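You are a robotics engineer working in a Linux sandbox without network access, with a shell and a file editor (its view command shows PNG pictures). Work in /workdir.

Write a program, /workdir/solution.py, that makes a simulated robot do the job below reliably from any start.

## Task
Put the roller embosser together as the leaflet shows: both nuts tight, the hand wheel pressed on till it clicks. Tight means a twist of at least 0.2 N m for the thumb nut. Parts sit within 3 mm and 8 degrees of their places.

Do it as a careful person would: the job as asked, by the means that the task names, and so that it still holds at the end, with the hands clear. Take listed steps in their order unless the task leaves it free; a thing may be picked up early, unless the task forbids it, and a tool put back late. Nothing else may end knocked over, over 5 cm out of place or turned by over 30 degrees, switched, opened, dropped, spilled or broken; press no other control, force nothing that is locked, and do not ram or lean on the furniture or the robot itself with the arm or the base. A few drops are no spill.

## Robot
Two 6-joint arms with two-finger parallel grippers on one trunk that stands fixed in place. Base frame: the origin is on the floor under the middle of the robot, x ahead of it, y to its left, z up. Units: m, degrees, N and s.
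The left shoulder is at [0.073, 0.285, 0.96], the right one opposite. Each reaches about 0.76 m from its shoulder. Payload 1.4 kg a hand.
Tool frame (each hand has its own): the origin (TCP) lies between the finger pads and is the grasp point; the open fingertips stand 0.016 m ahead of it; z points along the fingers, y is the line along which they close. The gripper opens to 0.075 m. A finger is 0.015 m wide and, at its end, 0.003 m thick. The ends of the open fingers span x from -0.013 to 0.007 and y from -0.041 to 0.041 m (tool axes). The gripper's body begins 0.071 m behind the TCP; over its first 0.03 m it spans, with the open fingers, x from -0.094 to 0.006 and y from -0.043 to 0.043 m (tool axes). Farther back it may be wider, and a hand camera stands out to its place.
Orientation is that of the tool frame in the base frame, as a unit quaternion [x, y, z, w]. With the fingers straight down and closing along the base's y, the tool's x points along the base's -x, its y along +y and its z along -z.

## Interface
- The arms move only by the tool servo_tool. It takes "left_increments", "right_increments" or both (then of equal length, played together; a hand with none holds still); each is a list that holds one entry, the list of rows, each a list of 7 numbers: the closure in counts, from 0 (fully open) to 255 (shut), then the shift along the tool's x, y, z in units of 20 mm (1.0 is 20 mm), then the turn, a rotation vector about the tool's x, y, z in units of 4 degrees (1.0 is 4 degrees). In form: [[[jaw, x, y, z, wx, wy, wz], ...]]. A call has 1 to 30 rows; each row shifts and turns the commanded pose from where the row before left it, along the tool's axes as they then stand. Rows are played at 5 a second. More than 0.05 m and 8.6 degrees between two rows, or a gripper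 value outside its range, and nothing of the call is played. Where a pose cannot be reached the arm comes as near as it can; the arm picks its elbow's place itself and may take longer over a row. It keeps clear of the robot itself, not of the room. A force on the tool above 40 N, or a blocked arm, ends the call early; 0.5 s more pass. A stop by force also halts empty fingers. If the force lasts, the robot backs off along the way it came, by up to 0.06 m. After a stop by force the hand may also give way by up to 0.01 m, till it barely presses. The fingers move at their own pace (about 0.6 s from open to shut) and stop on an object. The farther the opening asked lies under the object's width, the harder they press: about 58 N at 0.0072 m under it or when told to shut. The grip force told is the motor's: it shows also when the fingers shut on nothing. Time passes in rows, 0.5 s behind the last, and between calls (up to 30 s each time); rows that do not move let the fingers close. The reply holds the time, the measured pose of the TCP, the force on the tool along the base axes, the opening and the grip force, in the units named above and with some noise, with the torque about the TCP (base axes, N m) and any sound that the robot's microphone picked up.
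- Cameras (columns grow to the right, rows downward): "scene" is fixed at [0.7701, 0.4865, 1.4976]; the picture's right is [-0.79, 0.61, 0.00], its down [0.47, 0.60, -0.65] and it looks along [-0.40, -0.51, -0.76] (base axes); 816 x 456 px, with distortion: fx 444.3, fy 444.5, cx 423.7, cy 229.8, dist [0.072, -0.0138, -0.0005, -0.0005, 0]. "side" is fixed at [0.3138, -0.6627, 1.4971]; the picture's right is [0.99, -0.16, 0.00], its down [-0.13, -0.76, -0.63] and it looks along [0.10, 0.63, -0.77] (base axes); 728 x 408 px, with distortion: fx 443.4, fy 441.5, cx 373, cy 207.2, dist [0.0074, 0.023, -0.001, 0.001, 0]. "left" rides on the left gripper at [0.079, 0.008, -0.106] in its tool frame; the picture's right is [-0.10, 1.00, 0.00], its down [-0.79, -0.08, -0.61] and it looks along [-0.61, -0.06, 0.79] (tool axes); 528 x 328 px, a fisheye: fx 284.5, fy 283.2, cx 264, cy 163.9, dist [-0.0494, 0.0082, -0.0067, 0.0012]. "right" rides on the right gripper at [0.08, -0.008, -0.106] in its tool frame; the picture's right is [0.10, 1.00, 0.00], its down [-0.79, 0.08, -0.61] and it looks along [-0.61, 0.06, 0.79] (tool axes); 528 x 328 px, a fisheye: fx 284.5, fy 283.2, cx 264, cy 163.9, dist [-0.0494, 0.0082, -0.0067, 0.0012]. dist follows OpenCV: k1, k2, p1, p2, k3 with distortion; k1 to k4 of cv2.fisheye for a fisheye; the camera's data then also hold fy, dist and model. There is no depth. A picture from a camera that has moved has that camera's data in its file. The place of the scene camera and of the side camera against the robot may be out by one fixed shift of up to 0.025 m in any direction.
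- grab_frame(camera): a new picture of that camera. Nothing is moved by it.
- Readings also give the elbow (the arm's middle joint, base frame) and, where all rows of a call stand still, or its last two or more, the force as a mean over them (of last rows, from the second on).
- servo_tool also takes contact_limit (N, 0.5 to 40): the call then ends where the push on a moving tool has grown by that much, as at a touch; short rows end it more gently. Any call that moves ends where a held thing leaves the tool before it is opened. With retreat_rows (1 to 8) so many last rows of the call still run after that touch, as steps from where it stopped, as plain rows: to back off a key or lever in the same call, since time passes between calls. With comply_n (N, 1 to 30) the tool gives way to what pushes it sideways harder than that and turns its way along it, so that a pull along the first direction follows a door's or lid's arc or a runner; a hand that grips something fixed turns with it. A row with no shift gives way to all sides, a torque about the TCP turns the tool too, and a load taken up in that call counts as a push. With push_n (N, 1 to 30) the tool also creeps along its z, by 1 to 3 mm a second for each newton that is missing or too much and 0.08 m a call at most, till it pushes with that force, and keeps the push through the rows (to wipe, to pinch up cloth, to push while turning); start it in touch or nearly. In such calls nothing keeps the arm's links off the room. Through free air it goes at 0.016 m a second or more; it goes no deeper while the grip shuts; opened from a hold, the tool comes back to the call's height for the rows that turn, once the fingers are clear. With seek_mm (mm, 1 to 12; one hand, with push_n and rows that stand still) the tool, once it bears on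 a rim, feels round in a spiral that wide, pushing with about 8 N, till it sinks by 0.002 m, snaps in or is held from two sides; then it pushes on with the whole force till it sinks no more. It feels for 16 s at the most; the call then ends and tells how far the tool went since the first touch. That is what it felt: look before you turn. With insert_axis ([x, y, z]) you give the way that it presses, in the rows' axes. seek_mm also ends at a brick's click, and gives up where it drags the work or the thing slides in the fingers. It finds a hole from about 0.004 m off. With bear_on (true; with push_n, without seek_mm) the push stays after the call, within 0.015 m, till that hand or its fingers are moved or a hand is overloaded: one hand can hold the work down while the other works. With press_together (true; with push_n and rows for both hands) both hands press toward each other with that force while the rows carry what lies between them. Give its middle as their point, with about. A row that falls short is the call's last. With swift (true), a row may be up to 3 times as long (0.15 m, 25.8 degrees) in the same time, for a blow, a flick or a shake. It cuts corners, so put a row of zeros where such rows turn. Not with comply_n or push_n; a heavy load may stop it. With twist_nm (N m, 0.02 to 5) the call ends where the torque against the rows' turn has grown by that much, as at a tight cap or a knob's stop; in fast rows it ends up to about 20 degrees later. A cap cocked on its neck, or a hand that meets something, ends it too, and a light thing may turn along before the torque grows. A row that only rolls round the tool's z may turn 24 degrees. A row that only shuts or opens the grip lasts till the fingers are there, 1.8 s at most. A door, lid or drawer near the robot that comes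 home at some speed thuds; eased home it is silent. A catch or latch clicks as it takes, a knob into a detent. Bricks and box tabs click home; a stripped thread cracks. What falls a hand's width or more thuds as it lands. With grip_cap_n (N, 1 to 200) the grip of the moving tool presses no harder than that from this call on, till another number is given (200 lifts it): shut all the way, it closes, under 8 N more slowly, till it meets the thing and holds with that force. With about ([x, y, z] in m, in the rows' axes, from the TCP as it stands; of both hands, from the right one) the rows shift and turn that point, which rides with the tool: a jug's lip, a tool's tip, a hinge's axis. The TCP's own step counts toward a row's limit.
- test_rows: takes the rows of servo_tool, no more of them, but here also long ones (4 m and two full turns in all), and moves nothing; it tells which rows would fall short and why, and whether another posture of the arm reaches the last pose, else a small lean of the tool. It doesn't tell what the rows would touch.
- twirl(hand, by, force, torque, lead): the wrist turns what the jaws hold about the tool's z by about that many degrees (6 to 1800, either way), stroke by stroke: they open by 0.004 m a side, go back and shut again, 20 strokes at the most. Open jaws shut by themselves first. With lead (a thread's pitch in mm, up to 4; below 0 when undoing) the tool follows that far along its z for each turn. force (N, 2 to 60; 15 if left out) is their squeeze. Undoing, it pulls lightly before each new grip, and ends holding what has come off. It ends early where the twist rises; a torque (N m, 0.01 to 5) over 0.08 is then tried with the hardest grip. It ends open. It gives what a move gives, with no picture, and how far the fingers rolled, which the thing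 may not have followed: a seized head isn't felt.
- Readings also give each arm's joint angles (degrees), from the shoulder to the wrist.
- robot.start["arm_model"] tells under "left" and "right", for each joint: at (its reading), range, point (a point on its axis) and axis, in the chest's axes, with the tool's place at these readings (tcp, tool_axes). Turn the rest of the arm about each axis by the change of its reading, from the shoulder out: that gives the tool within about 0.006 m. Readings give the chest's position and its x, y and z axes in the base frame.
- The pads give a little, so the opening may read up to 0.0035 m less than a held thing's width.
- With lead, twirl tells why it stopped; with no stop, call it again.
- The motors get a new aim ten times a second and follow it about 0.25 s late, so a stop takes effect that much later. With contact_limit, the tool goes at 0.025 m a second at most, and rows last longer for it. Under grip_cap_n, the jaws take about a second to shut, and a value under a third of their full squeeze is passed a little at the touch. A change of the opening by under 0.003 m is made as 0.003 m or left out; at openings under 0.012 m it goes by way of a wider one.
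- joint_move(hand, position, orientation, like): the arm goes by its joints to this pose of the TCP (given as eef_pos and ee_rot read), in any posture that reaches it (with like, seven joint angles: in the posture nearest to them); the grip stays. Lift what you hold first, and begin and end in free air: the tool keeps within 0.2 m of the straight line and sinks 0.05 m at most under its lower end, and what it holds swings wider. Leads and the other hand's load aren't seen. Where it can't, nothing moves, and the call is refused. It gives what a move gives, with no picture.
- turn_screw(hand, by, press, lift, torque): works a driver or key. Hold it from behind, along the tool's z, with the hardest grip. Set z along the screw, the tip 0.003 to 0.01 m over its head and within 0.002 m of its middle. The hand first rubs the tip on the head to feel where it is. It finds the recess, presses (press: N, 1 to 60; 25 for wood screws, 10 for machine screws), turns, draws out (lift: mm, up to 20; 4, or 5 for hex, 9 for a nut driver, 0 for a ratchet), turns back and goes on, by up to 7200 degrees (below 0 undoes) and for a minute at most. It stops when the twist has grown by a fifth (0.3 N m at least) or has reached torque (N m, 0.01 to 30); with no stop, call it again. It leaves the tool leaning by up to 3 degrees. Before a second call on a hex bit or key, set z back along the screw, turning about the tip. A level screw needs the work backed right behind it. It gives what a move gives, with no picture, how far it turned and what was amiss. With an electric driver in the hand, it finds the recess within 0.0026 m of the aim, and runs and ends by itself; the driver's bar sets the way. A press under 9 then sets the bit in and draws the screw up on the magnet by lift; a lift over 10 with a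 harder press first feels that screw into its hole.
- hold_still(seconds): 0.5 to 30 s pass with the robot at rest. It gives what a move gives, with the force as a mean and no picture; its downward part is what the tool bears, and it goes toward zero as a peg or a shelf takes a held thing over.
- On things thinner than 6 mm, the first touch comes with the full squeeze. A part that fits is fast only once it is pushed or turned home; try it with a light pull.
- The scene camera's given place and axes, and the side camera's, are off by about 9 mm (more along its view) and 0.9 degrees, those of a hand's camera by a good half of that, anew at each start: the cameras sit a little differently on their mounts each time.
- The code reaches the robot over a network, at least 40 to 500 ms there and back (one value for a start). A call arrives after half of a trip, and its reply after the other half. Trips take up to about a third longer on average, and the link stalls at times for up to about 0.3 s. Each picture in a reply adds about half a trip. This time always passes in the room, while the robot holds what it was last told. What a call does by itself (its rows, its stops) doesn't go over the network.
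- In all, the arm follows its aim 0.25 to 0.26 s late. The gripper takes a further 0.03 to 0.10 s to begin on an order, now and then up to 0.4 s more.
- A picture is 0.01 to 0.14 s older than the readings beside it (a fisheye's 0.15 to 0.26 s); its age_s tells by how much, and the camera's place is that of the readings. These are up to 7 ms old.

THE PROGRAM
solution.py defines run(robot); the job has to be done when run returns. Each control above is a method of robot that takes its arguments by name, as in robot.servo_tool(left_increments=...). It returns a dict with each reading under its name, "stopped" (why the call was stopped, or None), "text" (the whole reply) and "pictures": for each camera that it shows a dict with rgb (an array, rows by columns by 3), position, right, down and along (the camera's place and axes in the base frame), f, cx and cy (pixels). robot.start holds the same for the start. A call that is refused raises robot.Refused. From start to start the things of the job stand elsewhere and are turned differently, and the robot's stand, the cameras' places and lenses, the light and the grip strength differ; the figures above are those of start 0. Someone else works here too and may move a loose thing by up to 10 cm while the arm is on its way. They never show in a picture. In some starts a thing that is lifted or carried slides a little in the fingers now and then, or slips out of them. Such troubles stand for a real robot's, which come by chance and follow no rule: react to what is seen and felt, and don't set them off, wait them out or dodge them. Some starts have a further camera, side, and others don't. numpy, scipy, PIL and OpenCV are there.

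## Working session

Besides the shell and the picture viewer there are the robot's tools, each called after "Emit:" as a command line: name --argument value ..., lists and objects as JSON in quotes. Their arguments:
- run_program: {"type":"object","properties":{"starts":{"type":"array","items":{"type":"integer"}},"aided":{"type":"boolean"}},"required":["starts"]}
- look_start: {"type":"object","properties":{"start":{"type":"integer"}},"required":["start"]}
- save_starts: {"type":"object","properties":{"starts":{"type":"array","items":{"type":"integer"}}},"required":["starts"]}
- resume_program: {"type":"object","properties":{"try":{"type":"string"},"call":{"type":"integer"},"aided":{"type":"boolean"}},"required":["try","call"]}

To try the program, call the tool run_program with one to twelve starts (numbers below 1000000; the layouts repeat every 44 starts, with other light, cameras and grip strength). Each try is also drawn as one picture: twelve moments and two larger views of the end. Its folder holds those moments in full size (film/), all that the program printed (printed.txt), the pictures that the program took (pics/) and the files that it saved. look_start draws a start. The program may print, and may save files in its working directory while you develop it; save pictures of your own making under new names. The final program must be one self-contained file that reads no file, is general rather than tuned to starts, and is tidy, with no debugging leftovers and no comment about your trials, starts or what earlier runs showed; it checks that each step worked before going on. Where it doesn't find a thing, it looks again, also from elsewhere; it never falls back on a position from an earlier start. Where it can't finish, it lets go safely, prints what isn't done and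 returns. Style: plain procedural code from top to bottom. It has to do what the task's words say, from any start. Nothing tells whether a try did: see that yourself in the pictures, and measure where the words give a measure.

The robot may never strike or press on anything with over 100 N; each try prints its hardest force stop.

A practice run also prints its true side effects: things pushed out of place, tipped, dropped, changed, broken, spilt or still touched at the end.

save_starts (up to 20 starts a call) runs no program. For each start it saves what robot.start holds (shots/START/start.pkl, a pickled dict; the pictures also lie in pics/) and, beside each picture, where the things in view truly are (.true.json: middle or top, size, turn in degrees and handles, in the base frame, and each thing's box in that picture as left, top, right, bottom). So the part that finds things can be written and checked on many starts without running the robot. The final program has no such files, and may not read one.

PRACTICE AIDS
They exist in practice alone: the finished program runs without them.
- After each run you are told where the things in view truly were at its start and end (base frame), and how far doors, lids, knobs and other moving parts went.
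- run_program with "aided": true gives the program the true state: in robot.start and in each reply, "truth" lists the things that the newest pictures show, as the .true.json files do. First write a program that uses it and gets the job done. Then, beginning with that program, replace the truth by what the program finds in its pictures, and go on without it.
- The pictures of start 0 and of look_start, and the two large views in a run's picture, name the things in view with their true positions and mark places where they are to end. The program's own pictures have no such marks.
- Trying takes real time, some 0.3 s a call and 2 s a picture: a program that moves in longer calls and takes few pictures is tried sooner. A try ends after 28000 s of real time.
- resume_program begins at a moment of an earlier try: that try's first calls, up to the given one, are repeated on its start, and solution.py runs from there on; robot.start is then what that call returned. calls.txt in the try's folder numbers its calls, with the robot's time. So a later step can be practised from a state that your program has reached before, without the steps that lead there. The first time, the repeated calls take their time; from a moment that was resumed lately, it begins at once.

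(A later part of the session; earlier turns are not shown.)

```bash
cd /workdir; cat src/k_plan.py
```

```text
# ---------------------------------------------------------------- planning how to take a part and where to put it

def seat(kind, name, y, z, x=0.0, turned=np.eye(4)):
    return {"kind": kind, "name": name, "pose": shift(x * MM, y * MM, z * MM) @ turned}


def pair(kind, name, z, turned=np.eye(4)):
    return [seat(kind, name, AXIS_Y, z, x, turned) for x in (-SLOT_X, SLOT_X)]


# The parts' places in the frame, in the leaflet's order.
SEATS = (pair("half", "lower half bearing", SILL + 7) + [seat("rubber", "rubber roller", AXIS_Y, SILL + 14)]
         + pair("double", "double bearing", SILL + 29) + [seat("flower", "flower roller", AXIS_Y, SILL + 44)]
         + pair("half", "upper half bearing", SILL + 51, turn(X, 180)) + pair("pad", "spring pad", SILL + 64)
         + [seat("bridge", "top bridge", AXIS_Y, POST_TOP + 3)]
         + [seat("nut", "thumb nut", AXIS_Y + s * STUD_Y, POST_TOP + 11, s * SLOT_X) for s in (-1, 1)]
         + [seat("feed", "feed plate", FEED_Y, FEED_TOP + 5.5), seat("wheel", "hand wheel", AXIS_Y, SILL + 14, 104)])
SLIDERS = ("half", "double", "pad")
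SMALL = SLIDERS + ("nut",)
HALF_TURNS = [np.eye(4), turn(Z, 180)]
ALL_HALF_TURNS = HALF_TURNS + [turn(X, 180), turn(Y, 180)]
ROLLS = [turn(X, angle) for angle in range(0, 360, 10)]
# The turns after which a part is the same as before.
SYMMETRIES = {"half": HALF_TURNS, "double": ALL_HALF_TURNS, "pad": ALL_HALF_TURNS, "bridge": HALF_TURNS, "feed": HALF_TURNS,
              "rubber": ROLLS, "flower": ROLLS, "wheel": ROLLS,
              "nut": [turn(Z, angle) @ turn(X, over) for angle in range(0, 360, 15) for over in (0, 180)]}
LOOK_ALIKES = dict(SYMMETRIES, wheel=[roll @ half for roll in ROLLS for half in HALF_TURNS])


def patch(*boxes):
    """Points a millimetre apart on flat boxes."""
    return np.vstack([np.stack(np.meshgrid(*[spaced(*sorted(span), 1) for span in np.reshape(box, (3, 2))]), -1).reshape(-1, 3) for box in boxes])


def pinches(axis, width, lobes, anchors, depths, least, angles=range(0, 360, 10), extra=0.0):
    """Grasps across an axis, with an anchor so far before the TCP, whose fingers cover the least area (mm2) of each lobe."""
    closing, first, found = np.eye(3)[axis], Z if axis < 2 else X, []
    for angle in angles:
        along = -spin(np.radians(angle) * closing) @ first
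        for sign in (1, -1):
            axes = np.transpose([np.cross(sign * closing, along), sign * closing, along])
            for anchor in anchors:
                for aside, depth in [(aside, depth) for aside in (0, -4) for depth in depths]:
                    tcp = anchor - axes @ (aside, 0, depth)
                    x, _, z = np.transpose((np.vstack(lobes) - tcp) @ axes)
                    covered = (z < 14.5) & (x < 5.5) & (x > np.interp(-z, -FINGER[:, 0], FINGER[:, 1]) + 1)
                    area = min(part.sum() for part in np.split(covered, len(lobes)))
                    if area >= least:
                        cost = extra + 12 * np.sqrt(least / area) + 0.3 * abs(aside) + 0.08 * np.linalg.norm(anchor)
                        found.append((pose(axes, tcp * MM), width * MM, cost, axis))
    return found


def slider_grasps(height, upper, lower):
    top, middle = height / 2, [np.zeros(3)]
    face = patch((0, 0, -5.5, 5.5, lower - top, top - upper), *[(0, 0, t * 5.5, t * 16, -top, top) for t in (-1, 1)])
    depths = (5, 9, 12, 15, 19) if height > 20 else (5, 8, 10, 11.5, 13, 14.5)
    return (pinches(0, 19, [face], middle, depths, 40)
            + pinches(1, 32, [patch((s * 6.5, s * 9.5, 0, 0, -top, top)) for s in (-1, 1)], middle, depths, 5, extra=8)
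            + [grasp for s in (-1, 1) for grasp in pinches(1, 32, [patch((s * 6.5, s * 9.5, 0, 0, -top, top))], [s * 8 * X], (6, 10), 22, extra=30)]
            + pinches(2, height, [patch((-9.5, 9.5, t * 5.5, t * 11, 0, 0)) for t in (-1, 1)], middle, (5, 8, 10), 8, extra=5))


def make_grasps(kind):
    """The grasps of a kind of part: poses of the tool in its frame, widths, costs and closing axes."""
    from_above, middle = range(-50, 51, 10), [np.zeros(3)]
    if kind in SLIDERS:
        found = slider_grasps(*{"half": (14, 5, 0), "double": (30, 5, 5), "pad": (12, 0, 0)}[kind])
    elif kind in ROLLERS:
        found = pinches(1, 30, [patch((-49, 49, 0, 0, -1.5, 1.5))], np.outer((0, -15, 15, -28, 28), X), (8.5, 10.5), 30, from_above)
    elif kind == "bridge":
        found = pinches(1, 24, [patch((-66, 66, 0, 0, -3, 3))], np.outer((0, -25, 25, -50, 50), X), (9, 11, 12.5, 14, 14.7, 15.5), 10, from_above)
        found += pinches(0, 24, [patch((80, 80, 13, 30, -3, 3))], [np.array([80, 22.5, 0])], (11, 12.5, 14), 15, from_above, 30)
        found += pinches(0, 24, [patch((80, 80, -13, -30, -3, 3))], [np.array([80, -22.5, 0])], (11, 12.5, 14), 15, from_above, 30)
    elif kind == "feed":
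        found = pinches(1, 44, [patch((-66, 66, 0, 0, -5.5, -1.5))], np.outer((0, -20, 20), X) - 3.5 * Z, (8, 10, 12), 25, from_above)
        found += pinches(0, 3, [patch((48.5, 48.5, -22, 22, -1.5, 5.5))], np.outer((-12, 12), Y) + (48.5, 0, 2), (11, 12.5, 14), 20, from_above)
    elif kind == "nut":
        found = pinches(1, 26, [patch((-1.5, 1.5, 0, 0, -5, 5))], middle, (9, 11, 12, 13.5), 12, range(-90, 91, 10))
        found += pinches(2, 10, [patch((-9, 9, -9, 9, 0, 0))], middle, (10, 14), 40, [90], 5)
    else:
        found = pinches(1, 48, [patch((-7, 7, 0, 0, -1.5, 1.5))], middle, (5, 9, 12, 14), 16, range(-60, 61, 10))
        found += pinches(0, 14, [patch((0, 0, -17, 17, -17, 17))], middle, (10, 18), 60, [0], 5)
    return dict(zip(("poses", "widths", "costs", "axes"), map(np.array, zip(*found))))


def rise_past(pieces, points, direction, margin):
    """How far the points have to move in a direction to be past the convex pieces, grown by the margin, for good."""
    planes, starts = np.vstack(pieces), np.cumsum([0] + [len(piece) for piece in pieces[:-1]])
    slope = planes[:, :3] @ direction
    slope[np.abs(slope) < 1e-6] = 1e-6
    where = (margin - planes[:, 3:] - planes[:, :3] @ points.T) / slope[:, None]
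    leave = np.minimum.reduceat(np.where(slope[:, None] > 0, where, np.inf), starts)
    enter = np.maximum.reduceat(np.where(slope[:, None] < 0, where, -np.inf), starts)
    return leave[enter < leave].max(initial=-1.0)


def needed_rise(tool, opening, things, direction, margin):
    """How far the gripper has to be drawn back in a direction to be clear of the things from there on."""
    gripper, rises = gripper_shape(opening), [-1.0]
    for thing in things:
        local = inverse(thing["pose"]) @ tool
        points, corners, way = apply(local, gripper["points"]), thing["shape"]["corners"], direction @ thing["pose"][:3, :3]
        low, high = corners.min(0) - 0.03, corners.max(0) + 0.03
        near = ((points > low) & (points < high)).all(1)
        if near.any():
            rises.append(rise_past(thing["shape"]["pieces"], points[near], way, margin))
            if thing["kind"] not in ("ground", "leaflet", "stand"):
                edges = apply(inverse(local), thing["shape"]["points"][::2])
                rises.append(rise_past(gripper["pieces"], edges[np.abs(edges[:, 1]) < 0.07], -direction @ tool[:3, :3], margin))
    return max(rises)


# The gripper's outermost points: those of a finger, which move with it, and those of the body and the camera.
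FINGER_POINTS = np.array([(6, 0, 16), (-4.7, 0, 16), (6, 2.6, 16), (-4.7, 2.6, 16), (-13.2, 2, 8), (-12, 8, -12), (-45, 7, -26), (-94, 10, -42)]) * MM
BODY_POINTS = np.array([(x, y, z) for x, half_width, z in ((-96, 48, -56), (8, 48, -56), (98, 22, -92)) for y in (-half_width, 0, half_width)]) * MM
LEAST_GAP = {"bridge": 0.2 * MM, "nut": 0.8 * MM}
# How far a part may be left to fall or slide into its place, and onto the mat.
MOST_DROP, MOST_DROP_ON_MAT = {"half": 18 * MM, "double": 12 * MM, "pad": 6 * MM, "rubber": 3 * MM, "flower": 3 * MM}, 5 * MM
REGRASP_COST = 45
# The last stretch to a grasp runs along the fingers.
APPROACH = 0.018
# Turns of the tool against a grasp (degrees). A part squares itself in closing fingers, and falls flat where it is let go tipped.
SQUARE = [(0, 0, 0)]
ASKEW = [(a, 0, b) for a in (0, 12, -12, 24, -24) for b in (0, 12, -12, 24, -24)]
TIPPED = [(0, a, 0) for a in (0, 12, -12, 24, -24)]


def outer_points(tools, openings):
    """For each tool pose and opening, the gripper's outermost points."""
    finger = FINGER_POINTS + np.multiply.outer(openings, Y / 2)[:, None]
    points = np.hstack([finger, finger * (1, -1, 1), np.tile(BODY_POINTS, (len(tools), 1, 1))])
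    return points @ tools[:, :3, :3].transpose(0, 2, 1) + tools[:, None, :3, 3]


def touching(points, things):
    """Which sets of points have one inside one of the things."""
    found = np.zeros(len(points), bool)
    if len(points):
        low, high = points.min((0, 1)), points.max((0, 1))
        for thing in things:
            corners = apply(thing["pose"], thing["shape"]["corners"])
            if (corners.min(0) < high).all() and (corners.max(0) > low).all():
                near = ((points > corners.min(0)) & (points < corners.max(0))).all(2) & ~found[:, None]
                found[np.nonzero(near)[0][distance_to(thing["shape"]["pieces"], apply(inverse(thing["pose"]), points[near])) < 0]] = True
    return found


def reach_costs(cell, tools, delicate=False):
    """For each arm and tool pose, a cost that grows with the tilt, near the joints' ends and where the arm has failed before."""
    costs, tilts = [], np.degrees(np.arccos(np.clip(-tools[:, 2, 2], -1, 1)))
    for arm in cell["arms"]:
        room = joint_room(arm, tools)
        close = np.maximum(0.15 - np.hypot(*(tools[:, :2, 3] - arm["shoulder"][:2]).T), 0)
        roll = np.abs(np.degrees(joints_at(arm, tools)[:, 4:])) @ (0.05, 0.03)
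        failures = sum((np.linalg.norm(tools[:, :2, 3] - one[:2, 3], axis=1) < 0.03) & ((tools[:, :3, :3] * one[:3, :3]).sum((1, 2)) > 2.88)
                       for one in arm["shunned"])
        costs.append(np.where(room > 0, 0.2 * np.maximum(9 - room, 0) ** 2 + 1000 * close + roll + 25 * failures, np.inf))
    return np.array(costs) + 0.005 * tilts ** 2 + 0.02 * delicate * np.maximum(tilts - 15, 0) ** 2


def hover_pose(tool):
    return shift(z=0.022) @ tool @ shift(z=-APPROACH)


def obstacles(cell, thing):
    """What the hand has to keep clear of when it handles a part. The leaflet can only stand behind a small part."""
    behind = apply(inverse(cell["mat"]["pose"]) @ thing["pose"], thing["shape"]["corners"])[:, 0].max() - LEAFLET_ON_MAT[0, 3]
    leaflet = make_thing("leaflet", cell["mat"]["pose"] @ shift(max(behind, 0) * (thing["kind"] in SMALL)) @ LEAFLET_ON_MAT)
    return [other for other in cell["things"] + [cell["rests"], cell["rim"], leaflet] if other is not thing]


def station(cell, thing, where, role, skews=SQUARE):
    """A pose where a part is taken, laid down or seated, with the costs of that by arm, variant (symmetry and skew) and grasp."""
    kind = thing["kind"]
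    if kind not in cell["grasps"]:
        cell["grasps"][kind] = make_grasps(kind)
    grasps, symmetries = cell["grasps"][kind], np.array(SYMMETRIES[kind] * len(skews))
    skews = np.repeat(skews, len(SYMMETRIES[kind]), axis=0)
    turns = np.array([nudged(np.eye(4), np.r_[0, 0, 0, np.radians(skew)], 0.01 * Z) for skew in skews])
    poses, sizes = where @ symmetries, np.linalg.norm(skews, axis=1)
    usable = np.einsum("vi,gij,vj->vg", poses[:, 2, :3], grasps["poses"][:, :3, :3], turns[:, :3, 2]) < -0.55
    if role == "seat":
        usable &= grasps["axes"] == (0 if kind in SLIDERS + ("feed",) else 1)
    variant, grasp = np.nonzero(usable)
    tools = poses[variant] @ grasps["poses"][grasp] @ turns[variant]
    drops = {"take": 0 * sizes, "lay": MOST_DROP_ON_MAT + 0.2 * MM * sizes, "seat": 0 * sizes + MOST_DROP.get(kind, 0)}[role]
    points = outer_points(tools, grasps["widths"][grasp] + 5 * MM) + drops[variant, None, None] * Z
    free = ~touching(points, [cell["ground"], STAND] + obstacles(cell, thing))
    costs = np.full((2,) + usable.shape, np.inf, np.float32)
    costs[:, variant[free], grasp[free]] = reach_costs(cell, tools[free], role == "seat" and kind in SMALL) + grasps["costs"][grasp[free]] / 2 + sizes[variant[free]]
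    return {"role": role, "poses": poses, "symmetries": symmetries, "turns": turns, "sizes": sizes, "drops": drops,
            "costs": costs, "best": costs.min(1), "checked": {}}


def check_grasp(cell, thing, place, variant, grasp):
    """Raises the cost of a grasp at a station by what stands in its way, and notes how it is done. Returns the rise in cost."""
    kind, grasps, others = thing["kind"], cell["grasps"][thing["kind"]], obstacles(cell, thing)
    tool, width = place["poses"][variant] @ grasps["poses"][grasp] @ place["turns"][variant], grasps["widths"][grasp]
    held, rise, extra = tool @ inverse(grasps["poses"][grasp]), 0.0, np.inf
    way = cell["frame"]["pose"][:3, 0] if (kind, place["role"]) == ("wheel", "seat") else Z
    if place["role"] == "take":
        for side, margin, cost in ((7, 3, 0), (4.5, 2, 6), (3, 0.8, 20)):
            opening = min(width + (2 * side + 0.45 * place["sizes"][variant]) * MM, 0.074)
            if (needed_rise(tool, opening, [cell["ground"]], Z, LEAST_GAP.get(kind, 1.2 * MM)) <= 0
                    and needed_rise(tool, opening, others, -tool[:3, 2], margin * MM) <= 0):
                eye = apply(hover_pose(tool), cell["arms"][0]["mount"][:3, 3] * (1, 0, 1))
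                extra = cost + 40 * blocked(STAND["shape"]["pieces"], thing["pose"][None, :3, 3] - 0.015 * X, eye)[0]
                break
    else:
        opening = width + (5 if place["role"] == "seat" else 12) * MM
        rise = max(needed_rise(tool, opening, others + [cell["ground"]], way, 1.5 * MM), needed_rise(tool, width, others, way, 1.5 * MM), 0)
        if place["role"] == "lay":
            rise = max(rise, cell["mat"]["pose"][2, 3] - apply(held, thing["shape"]["corners"])[:, 2].min())
        if rise <= place["drops"][variant]:
            extra = 700 * rise
    passed = (tool, tool @ shift(z=-APPROACH) if place["role"] == "take" else shift(*0.055 * way[:2]) @ tool)
    if extra < np.inf and any(needed_rise(one, opening, [STAND], Z, 0.01) > 0 for one in passed):
        extra = np.inf
    place["checked"][variant, grasp] = {"opening": opening, "rise": rise, "held": held, "pose": place["poses"][variant],
                                        "symmetry": place["symmetries"][variant], "skew": place["turns"][variant]}
    place["costs"][:, variant, grasp] += extra
    place["best"][:, grasp] = place["costs"][:, :, grasp].min(1)
    return extra


def cheapest_way(start, stages, goal):
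    """The cheapest series of moves from the start by way of up to two stages: its cost, and for each move its ends, arm and grasp."""
    arriving, onward = [goal["best"]], []
    if stages:
        laying, taking = [np.array([stage[end]["best"] for stage in stages]) for end in (0, 1)]
        for _ in range(2):
            onward.append((taking + arriving[-1]).min((1, 2)) + REGRASP_COST)
            arriving.append((laying + onward[-1][:, None, None]).min(0))
    totals = [(start["best"] + table).min() for table in arriving]
    moves, here = [], start
    for level in range(int(np.argmin(totals)), -1, -1):
        arm, grasp = np.unravel_index((here["best"] + arriving[level]).argmin(), here["best"].shape)
        there, following = stages[np.argmin(laying[:, arm, grasp] + onward[level - 1])] if level else (goal, None)
        moves.append((here, there, arm, grasp))
        here = following
    return min(totals), moves


def first_move(cell, thing, start, stages, goal, bound=np.inf):
    """The first move on the cheapest way all of whose grasps are free of obstacles, or None if that costs more than the bound."""
    for _ in range(1500):
        cost, moves = cheapest_way(start, stages, goal)
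        if cost >= bound:
            break
        ends = [(place, place["costs"][arm, :, grasp].argmin(), grasp) for here, there, arm, grasp in moves for place in (here, there)]
        if not any(end[1:] not in end[0]["checked"] and check_grasp(cell, thing, *end) > 2 for end in ends):
            (_, there, arm, grasp), grasps = moves[0], cell["grasps"][thing["kind"]]
            taking, release = [place["checked"][variant, grasp] for place, variant, _ in ends[:2]]
            return {"cost": cost, "moves": len(moves), "thing": thing, "arm": cell["arms"][arm], "final": there["role"] == "seat", "release": release,
                    "grasp": grasps["poses"][grasp], "width": grasps["widths"][grasp], **{key: taking[key] for key in ("opening", "symmetry", "skew")}}
    return None


def room_on_mat(cell, things):
    """For each spot of the grid, how far it is from the things; tall things count as nearer."""
    room = np.full(GRID.shape[:2], np.inf)
    for thing in things:
        points = apply(inverse(cell["mat"]["pose"]) @ thing["pose"], thing["shape"]["skin"])
        for height in (-1, 0.02, 0.04, 0.08):
            free = np.ones(GRID.shape[:2], np.uint8)
            free[grid_places(points[points[:, 2] > height])] = 0
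            room = np.minimum(room, 4 * MM * cv2.distanceTransform(free, cv2.DIST_L2, 5) - 0.6 * max(height, 0))
    return room


def grid_places(points):
    """The rows and columns of the grid's spots nearest to points given on the mat."""
    places = ((points[..., :2] - GRID[0, 0, :2]) / (4 * MM)).round().astype(int)
    return tuple(np.moveaxis(np.clip(places, 0, np.array(GRID.shape[:2]) - 1), -1, 0))


def useful_lies(kind):
    """The ways of lying from which a part can go on toward its place."""
    return [lie for lie, _ in LIES[kind] if lie is UPRIGHT or kind == "half" and lie is not ON_END]


def resting_places(cell, thing, lies, avoid=()):
    """Poses in which the part can lie on the mat: for each lie, heading and arm, one that it reaches well and that has room round it."""
    kind, mat, found = thing["kind"], cell["mat"]["pose"], []
    room = room_on_mat(cell, cell["things"] + [cell["rests"]] + list(avoid))
    spots = GRID[::3, ::3][(np.abs(GRID[::3, ::3, :2]) < (MAT_HALF - 30) * MM).all(2)]
    distances = [np.abs(np.linalg.norm((apply(mat, spots) - arm["shoulder"])[:, :2], axis=1) - 0.31) for arm in cell["arms"]]
    for lie in lies:
        for yaw in range(0, 360 if kind == "wheel" or lie is ON_SIDE else 180, 20):
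            outline_points = spots[:, None] + apply(turn(Z, yaw) @ lie, thing["shape"]["points"][::12])
            crowding = 4 * np.maximum(0.03 - room[grid_places(outline_points)].min(1), 0)
            crowding += 2 * np.maximum(np.abs(outline_points[..., :2]) - MAT_HALF * MM, 0).max((1, 2))
            for distance in distances:
                best = np.argmin(distance + crowding + (crowding > 0.1))
                found.append(resting(cell, kind, mat @ shift(*spots[best]) @ turn(Z, yaw) @ lie))
    return found


def plan_move(cell, things, where):
    """The next move of whichever of the parts is most easily brought to a pose in the frame, or None."""
    kind, best = things[0]["kind"], None
    goal, useful, every = station(cell, things[0], where, "seat"), useful_lies(kind), [lie for lie, _ in LIES[kind]]
    for taking, lies, laying, good_enough in ((SQUARE, [], None, 55), (ASKEW, [], None, 70), (ASKEW, useful, SQUARE, 130),
                                              (ASKEW, useful, TIPPED, 260), (ASKEW, every, TIPPED, np.inf)):
        places = resting_places(cell, things[0], lies) if lies and kind not in ROLLERS else []
        stages = [(station(cell, things[0], place, "lay", laying if kind in SMALL else SQUARE), station(cell, things[0], place, "take")) for place in places]
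        for thing in things:
            start = station(cell, thing, thing["pose"], "take", taking if kind in SMALL + ("bridge",) else SQUARE)
            best = first_move(cell, thing, start, stages, goal, best["cost"] if best else np.inf) or best
        if best and best["cost"] < good_enough:
            break
    return best


def plan_aside(cell, thing, avoid):
    """A move of a part to a free spot that is clear of the things to be avoided, or None."""
    kind, best = thing["kind"], None
    start = station(cell, thing, thing["pose"], "take", ASKEW if kind in SMALL else SQUARE)
    for lies in (useful_lies(kind), [lie for lie, _ in LIES[kind]]):
        for place in [] if best else resting_places(cell, thing, lies, avoid):
            goal = station(cell, thing, place, "lay", TIPPED if kind in SMALL else SQUARE)
            best = first_move(cell, thing, start, [], goal, best["cost"] if best else np.inf) or best
    return best
```

```bash
cd /workdir; cat tools/ev.sh; cat tools/summ.sh; cat tools/hooks.py; ls runs/040_start652 | head -80
```

```text
#!/bin/bash
# ev.sh DIR FROM_PATTERN [N]
grep -v '   r[0-9]' runs/$1/log.txt | grep -v ' lag \|stops so far\|SAVED' | awk "/$2/,0" | head -${3:-60} | cut -c1-${4:-165}
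#!/bin/bash
# one-line events of a run's logs
for d in runs/$1_start*; do echo "== $d $(grep END $d/log.txt)"; grep -E "DROPPED|FORGET|MAKE ROOM|PLAN.*None|SEARCH|FAILED|SLIP|NOT SIT|STOPPED|take False|hover False|put_in False|home False|SCREWED|PRESSED|SET DOWN|Traceback|NOTE|HEARD|missing \['" $d/log.txt | grep -v "torque grew\|twist\|turn has grown" | cut -c1-${2:-130}; done
# wraps the program's functions with logging; exec'd in live's namespace
import time as _t, traceback as _tb
def wrap(name):
    def deco(f):
        inner=globals()[name]
        globals()[name]=lambda *a,**k: f(inner,*a,**k)
    return deco
def now(cell): return 't=%.0f'%cell['reply']['time_s']
def keep(cell,view,name):
    things=[{k:v for k,v in t.items() if k!='shape'} for t in cell['things']]
    arm=view['arm'];held=[i for i,t in enumerate(cell['things']) if t is arm['held']]
    a={k:v for k,v in arm.items() if k!='held'}
    pickle.dump(dict(view=raw(view),arm=a,held=held,things=things,mat=cell['mat']['pose'],truth=G['truth']),open(f"{G['calls']:03d}_{name}.view",'wb'))
def true_near(kind,place,r=25):
    try: return [(p-place[:3,3]*1000,a) for p,a,*b in true_in_frame(kind) if np.linalg.norm(p[:2]-place[:2,3]*1000)<r and abs(p[2]-place[2,3]*1000-35)<45]
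    except Exception: return None
@wrap('survey')
def _(f,cell):
    f(cell);log('SURVEY',now(cell),' '.join('%s%.0f'%(t['kind'][:3],100*t['support']) for t in cell['things']),'missing',[k for k in COUNTS if missing(cell,k)]);save(cell,'surveyed')
@wrap('search')
def _(f,cell,kind,near=None):
    log('SEARCH',kind,near,now(cell));save(cell,'search%d'%G['calls']) if 'frame' in cell else 0;f(cell,kind,near);log('SEARCHED',kind,missing(cell,kind),now(cell),[((t['pose'][:3,3]*1000).round(),round(angle_between(t['pose'][:3,2],Z))) for t in cell['things'][-1:]],'true',[x for x in truly(kind) if near is None or np.linalg.norm(x[0][:2]-near[:2]*1000)<150])
@wrap('bring_frame')
def _(f,cell):
    f(cell);log('FRAME AT',cell['frame']['pose'][:3,3]*1000,heading(cell['frame']['pose'][:3,0]),now(cell));save(cell,'placed')
@wrap('drag')
def _(f,cell,plan):
    log('DRAG',plan['arm']['hand'],len(plan['path']),plan['width'],gap(cell['frame']['pose'],plan['path'][-1])*U);G['loud']=1;f(cell,plan);G['loud']=0;log('dragged, short by',gap(cell['frame']['pose'],plan['path'][-1])*U)
@wrap('fit_frame')
def _(f,cell,view,doubt):
    b=cell['frame']['pose'];r=f(cell,view,doubt);log('fit_frame',r,gap(b,cell['frame']['pose'])*U);shot(cell,view,'frame');return r
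DROP={}
def fake_slip(cell,arm,readings):
    """practice only: lets the held part fall after G['drop_in'] rows"""
    rows=[s for a,b in zip([arm['aim']]+readings,readings) for s in line(a,b,.24,8.4)];n=G['drop_in']
    if n>=len(rows): G['drop_in']-=len(rows);return
    G['drop_in']=None;rows=(rows+rows[-1:])[:n+2];r=rows_through(arm,rows)
    for row in r[n:]: row[0]=float(255*(1-(arm['width']+.014)/.075))
    take_in(cell,cell['robot'].servo_tool(**{arm['hand']+'_increments':[r]}));arm['aim']=rows[-1]
    log('DROPPED',arm['held']['kind'],'at',arm['held']['pose'][:3,3]*1000);G['dropped']=arm['held']['kind'];arm['held']=None
    raise Slip()
def truly(kind): return [((np.array(t['centre'])*1000).round(),t['tilt']) for t in G['truth'] or [] if NAME.get(t['name'])==kind]
@wrap('play')
def _(f,cell,paths,**k):
    if G.get('drop_in') is not None and paths[0][0]['held']: fake_slip(cell,*paths[0])
    try: r=f(cell,paths,**k)
    except Slip: state(cell,paths[0][0],'SLIP');raise
    if G.get('loud') or not r: state(cell,paths[0][0],'      ')
    return r
@wrap('plan_move')
def _(f,cell,things,where):
    t=_t.process_time();p=f(cell,things,where)
    log('PLAN',things[0]['kind'],now(cell),'cpu %.1f'%(_t.process_time()-t),p and '%s cost %.0f moves %d rise %.1f open %.0f w %.0f skew %.0f'%(p['arm']['hand'],p['cost'],p['moves'],p['release']['rise']*1000,p['opening']*1000,p['width']*1000,apart(p['skew'],np.eye(4))[1]));return p
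@wrap('lay_aside')
def _(f,cell,thing,avoid): log('ASIDE',thing['kind']);f(cell,thing,avoid)
@wrap('refit')
def _(f,cell,view,thing):
    b=thing['pose'];r=f(cell,view,thing);log('hover',r,'%.2f'%thing['support'],gap(b,thing['pose'])*U,'match %.2f'%view['match'],'beyond',view['arm']['beyond']*U);shot(cell,view,'hover_'+thing['kind']);keep(cell,view,'hover_'+thing['kind']);return r
@wrap('take')
def _(f,cell,plan):
    if G.get('may_drop') and np.random.random()<DROP.get(plan['thing']['kind'],0): G['drop_in']=int(np.random.randint(1,11));G['may_drop']=0
    r=f(cell,plan);a=plan['arm'];log('take',r,'w %.1f'%(a['opening']*1000),r and gap(inverse(plan['grasp']),a['in hand'])*U);return r
@wrap('set_down')
def _(f,cell,*a): log('SET DOWN');f(cell,*a)
@wrap('travel')
def _(f,cell,arm,tool,rest=1):
    r=f(cell,arm,tool,rest);G['drop_in']=None
    if not r: log('TRAVEL FAILED',arm['hand'],gap(tool_now(arm),tool)*U)
    return r
@wrap('look_at_frame')
def _(f,cell,arm,*a):
    b=cell['frame']['pose'];v=f(cell,arm,*a);t=arm['held'];s='look F%.2f'%cell['frame']['support'];name=G.get('tag') or (t['kind'] if t else 'look')
    shot(cell,v,name);keep(cell,v,name);d=gap(b,cell['frame']['pose'])*U
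    if t and G.get('place') is not None:
        place=G['place'];log(s,d[[0,1,5]],'P%.2f/%.0f'%(t['support'],t['seen']),'slip',gap(arm['as taken'],arm['in hand'])*U,'at',gap(place,inverse(cell['frame']['pose'])@t['pose'])*U,'true',(true_near(t['kind'],place) or [])[-1:])
    else: log(s,d[[0,1,5]])
    return v
@wrap('put_in')
def _(f,cell,plan,seat_pose,*a):
    G['place']=seat_pose@plan['release']['symmetry'];r=f(cell,plan,seat_pose,*a);G['place']=None;log('put_in',r);return r
@wrap('steer')
def _(f,cell,arm,place,shifts,*a):
    r=f(cell,arm,place,shifts,*a);log('   r%d %5.1f'%(len(shifts),shifts[-1][2]*1000),gap(place,inverse(cell['frame']['pose'])@arm['held']['pose'])*U,cell['reply'][arm['hand']+'_wrist_force']);return r
for _n in ('enter','slide_down','slip_past_collar'):
    def _w(f,*a,_n=_n):
        r=f(*a);log(' ',_n,'%.1f -> %.1f'%(a[3]*1000,r*1000));return r
    wrap(_n)(_w)
@wrap('side_view')
def _(f,cell,arm,thing,*a):
    G['tag']='check_'+thing['kind'];v=f(cell,arm,thing,*a);G['tag']=None;log('CHECK true',true_near(thing['kind'],thing['seat']['pose']));return v
@wrap('fit_in_frame')
def _(f,cell,views,thing,poses):
    g=f(cell,views,thing,poses);log('  fit',g['there'],'%.2f c%.2f'%(g['support'],colour_share(views,g,[o for o in cell['things'] if o is not thing])),gap(thing['seat']['pose'],inverse(cell['frame']['pose'])@g['pose'])*U);return g
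@wrap('sits')
def _(f,*a):
    r=f(*a)
    if not r: log('DOES NOT SIT')
    return r
@wrap('bring_home')
def _(f,cell,arm,place,*a):
    r=f(cell,arm,place,*a);log('  home',r,offset_now(cell,arm,place)*1000);return r
@wrap('swing_onto_pin')
def _(f,cell,arm,place):
    f(cell,arm,place);log('  swung',gap(place,inverse(cell['frame']['pose'])@arm['held']['pose'])*U)
@wrap('tighten')
def _(f,*a):
    r=f(*a);log('  tighten',r);return r
@wrap('screw_down')
def _(f,cell,nut,*a):
    save(cell,'nut%d'%G['calls']);G['loud']=1;r=f(cell,nut,*a);G['loud']=0;log('SCREWED',r[1],'%.1f'%nut['turns'],now(cell));return r
@wrap('press_wheel')
def _(f,cell,n):
    save(cell,'wheel%d'%G['calls']);G['loud']=1;r=f(cell,n);G['loud']=0;log('PRESSED',r,now(cell));return r
@wrap('fit_part')
def _(f,cell,place):
    k=[i for i,s in enumerate(SEATS) if s is place or s['name']==place['name'] and np.allclose(s['pose'],place['pose'])][0]
    G['may_drop']=1;log('==== SEAT',k,place['name'],now(cell));f(cell,place);save(cell,'s%d'%k)
@wrap('run')
def _(f,robot):
    try: f(Proxy(robot))
    except Exception: t=[l for l in _tb.format_exc().split('\n') if 'SRC' in l or l[:1]!=' '];log('\n'.join(t));print('\n'.join(t[-4:]))
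    log('END t=%.0f cpu %.0f'%(G['last']['time_s'] if 'time_s' in G['last'] else -1,_t.process_time()))
@wrap('take_in')
def _(f,cell,reply):
    r=f(cell,reply)
    if G.get('moves') is None: G['moves']=open('moves.txt','w')
    for a in cell['arms']:
        if 'aim' in a and (apart(a['read'],a.get('_last',np.eye(4)))[0]>.0005 or abs(a['opening']-a.get('_w',0))>.001):
            print(f"[{G['calls']}]",a['hand'][0],(a['read'][:3,3]*1000).round(1),'tilt %.0f'%angle_between(a['read'][:3,2],-Z),'F',reply[a['hand']+'_wrist_force'],'w %.1f'%(1000*a['opening']),file=G['moves'],flush=True)
        a['_last'],a['_w']=a['read'],a['opening']
    return r
@wrap('forget')
def _(f,cell,thing): log('FORGET',thing['kind'],thing['pose'][:3,3]*1000);f(cell,thing)
@wrap('make_room')
def _(f,cell,thing): log('MAKE ROOM');save(cell,'room%d'%G['calls']);f(cell,thing)
027_look.jpg
027_look.view
038_frame.jpg
041_hover_half.jpg
041_hover_half.view
048_half.jpg
048_half.view
060_check_half.jpg
060_check_half.view
062_hover_half.jpg
062_hover_half.view
069_half.jpg
069_half.view
085_check_half.jpg
085_check_half.view
088_hover_rubber.jpg
088_hover_rubber.view
096_rubber.jpg
096_rubber.view
100_rubber.jpg
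100_rubber.view
110_check_rubber.jpg
110_check_rubber.view
113_hover_double.jpg
113_hover_double.view
122_double.jpg
122_double.view
138_check_double.jpg
138_check_double.view
141_hover_double.jpg
141_hover_double.view
150_double.jpg
150_double.view
164_check_double.jpg
164_check_double.view
166_hover_flower.jpg
166_hover_flower.view
173_flower.jpg
173_flower.view
177_flower.jpg
177_flower.view
186_check_flower.jpg
186_check_flower.view
188_hover_half.jpg
188_hover_half.view
194_half.jpg
194_half.view
205_check_half.jpg
205_check_half.view
207_hover_half.jpg
207_hover_half.view
215_half.jpg
215_half.view
227_check_half.jpg
227_check_half.view
230_hover_pad.jpg
230_hover_pad.view
236_pad.jpg
236_pad.view
247_check_pad.jpg
247_check_pad.view
250_hover_pad.jpg
250_hover_pad.view
258_pad.jpg
258_pad.view
261_pad.jpg
261_pad.view
270_check_pad.jpg
270_check_pad.view
272_hover_bridge.jpg
272_hover_bridge.view
279_bridge.jpg
279_bridge.view
290_check_bridge.jpg
290_check_bridge.view
293_hover_nut.jpg
293_hover_nut.view
299_nut.jpg
299_nut.view
309_check_nut.jpg
```

```bash
cd /workdir; grep -n "SEAT 13" -A80 runs/040_start652/log.txt | cut -c1-230 | head -130
```

```text
414:[478] ==== SEAT 13 feed plate t=742
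415-[478] PLAN feed t=742 cpu 1.2 right cost 69 moves 2 rise 0.0 open 17 w 3 skew 0
416-[481] hover True 0.67 [ 0.43  0.65 -0.56 -0.02  0.18  0.01] match 0.77 beyond [-0.99 -0.97 -0.35 -0.05  0.14 -0.02]
417-[486] take True w 2.0 [-0.55  0.    0.76  0.    0.15  0.  ]
418-[486] SET DOWN
419-[493] PLAN feed t=761 cpu 0.0 left cost 12 moves 1 rise 0.0 open 17 w 3 skew 0
420-[496] hover True 0.78 [-0.51  2.86  0.24  0.   -0.   -0.05] match 0.68 beyond [ 1.23  0.31  0.63  0.17 -0.14 -0.09]
421-[503] take True w 2.0 [1.11 0.   3.41 0.   0.09 0.  ]
422-[505] look F0.64 [ 0.35  0.62 -0.01] P0.65/1189 slip [-1.72 -0.18  0.14  0.12 -0.48  0.07] at [  1.23 -17.45  26.38  -0.89  -0.18  -0.39] true [(array([  1.5, -17.1,  26.5]), 1)]
423-[508] look F0.68 [ 0.09 -0.4  -0.03] P0.70/1185 slip [-1.76 -0.24  0.05 -0.02 -0.12  0.03] at [ 0.81 -0.56 17.11  0.43  2.71  0.2 ] true [(array([ 1.1, -0.9, 17.5]), 3)]
424-[510]    r1  -3.5 [-1.35 -2.34 16.02 -0.17  0.66  0.29] [0.6, -1.0, 0.5]
425-[511]    r1  -3.5 [-0.58  0.24 12.9  -0.17  0.66  0.19] [-0.2, 0.5, 0.0]
426-[512]    r1  -3.5 [-0.08  0.03  9.1  -0.17  0.66  0.19] [-3.2, 0.2, 0.7]
427-[513]    r1  -3.5 [-0.85  0.01  7.09 -0.17  0.65  0.19] [-0.1, -0.6, 0.9]
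428-[514]    r1  -3.5 [-0.71 -0.05  2.69 -0.28  0.69  0.19] [-0.6, 0.7, 1.0]
429-[514]   enter 8.5 -> 2.7
430-[515]   swung [-1.17 -0.39 -1.35  0.15 -0.89 -0.02]
431-[515]   slide_down 0.0 -> -1.3
432-[515]   home True [-1.17 -0.39 -1.35]
433-[517] put_in True
434-[519] look F0.58 [-0.47 -0.71  0.23]
435-[519] CHECK true [(array([ 0.3, -0.2, -0.5]), 0)]
436-[519]   fit True 0.60 c0.94 [0.26 0.15 0.27 1.05 0.3  0.06]
437-[519]   fit True 0.46 c0.89 [ 0.14 -0.43  3.47 -0.2   3.88  0.56]
438-[519] SAVED s13
439-[519] ==== SEAT 14 hand wheel t=796
440-[519] PLAN wheel t=796 cpu 10.6 None
441-[519] FORGET wheel [439.82 -47.11 774.08]
442-[519] SEARCH wheel [ 0.44 -0.05  0.75] t=796
443-[519] SAVED search519
444-[524] SEARCHED wheel 0 t=816 [(array([441., -48., 774.]), 0)] true [(array([439., -50., 773.]), 90)]
445-[524] PLAN wheel t=816 cpu 10.2 None
446-[524] MAKE ROOM
447-[524] SAVED room524
448-[524] PLAN wheel t=816 cpu 10.2 None
449-[524] FORGET wheel [440.77 -48.   773.9 ]
450-[524] SEARCH wheel [ 0.44 -0.05  0.75] t=816
451-[524] SAVED search524
452-[528] SEARCHED wheel 0 t=840 [(array([441., -48., 774.]), 0)] true [(array([439., -50., 773.]), 90)]
453-[528] PLAN wheel t=840 cpu 10.3 None
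454-[528] MAKE ROOM
455-[528] SAVED room528
456-[528] PLAN wheel t=840 cpu 10.0 None
457-[528] FORGET wheel [441.01 -47.84 773.84]
458-[528] SEARCH wheel [ 0.44 -0.05  0.75] t=840
459-[528] SAVED search528
460-[532] SEARCHED wheel 0 t=865 [(array([441., -48., 774.]), 0)] true [(array([439., -50., 773.]), 90)]
461-[533] END t=868 cpu 101
```

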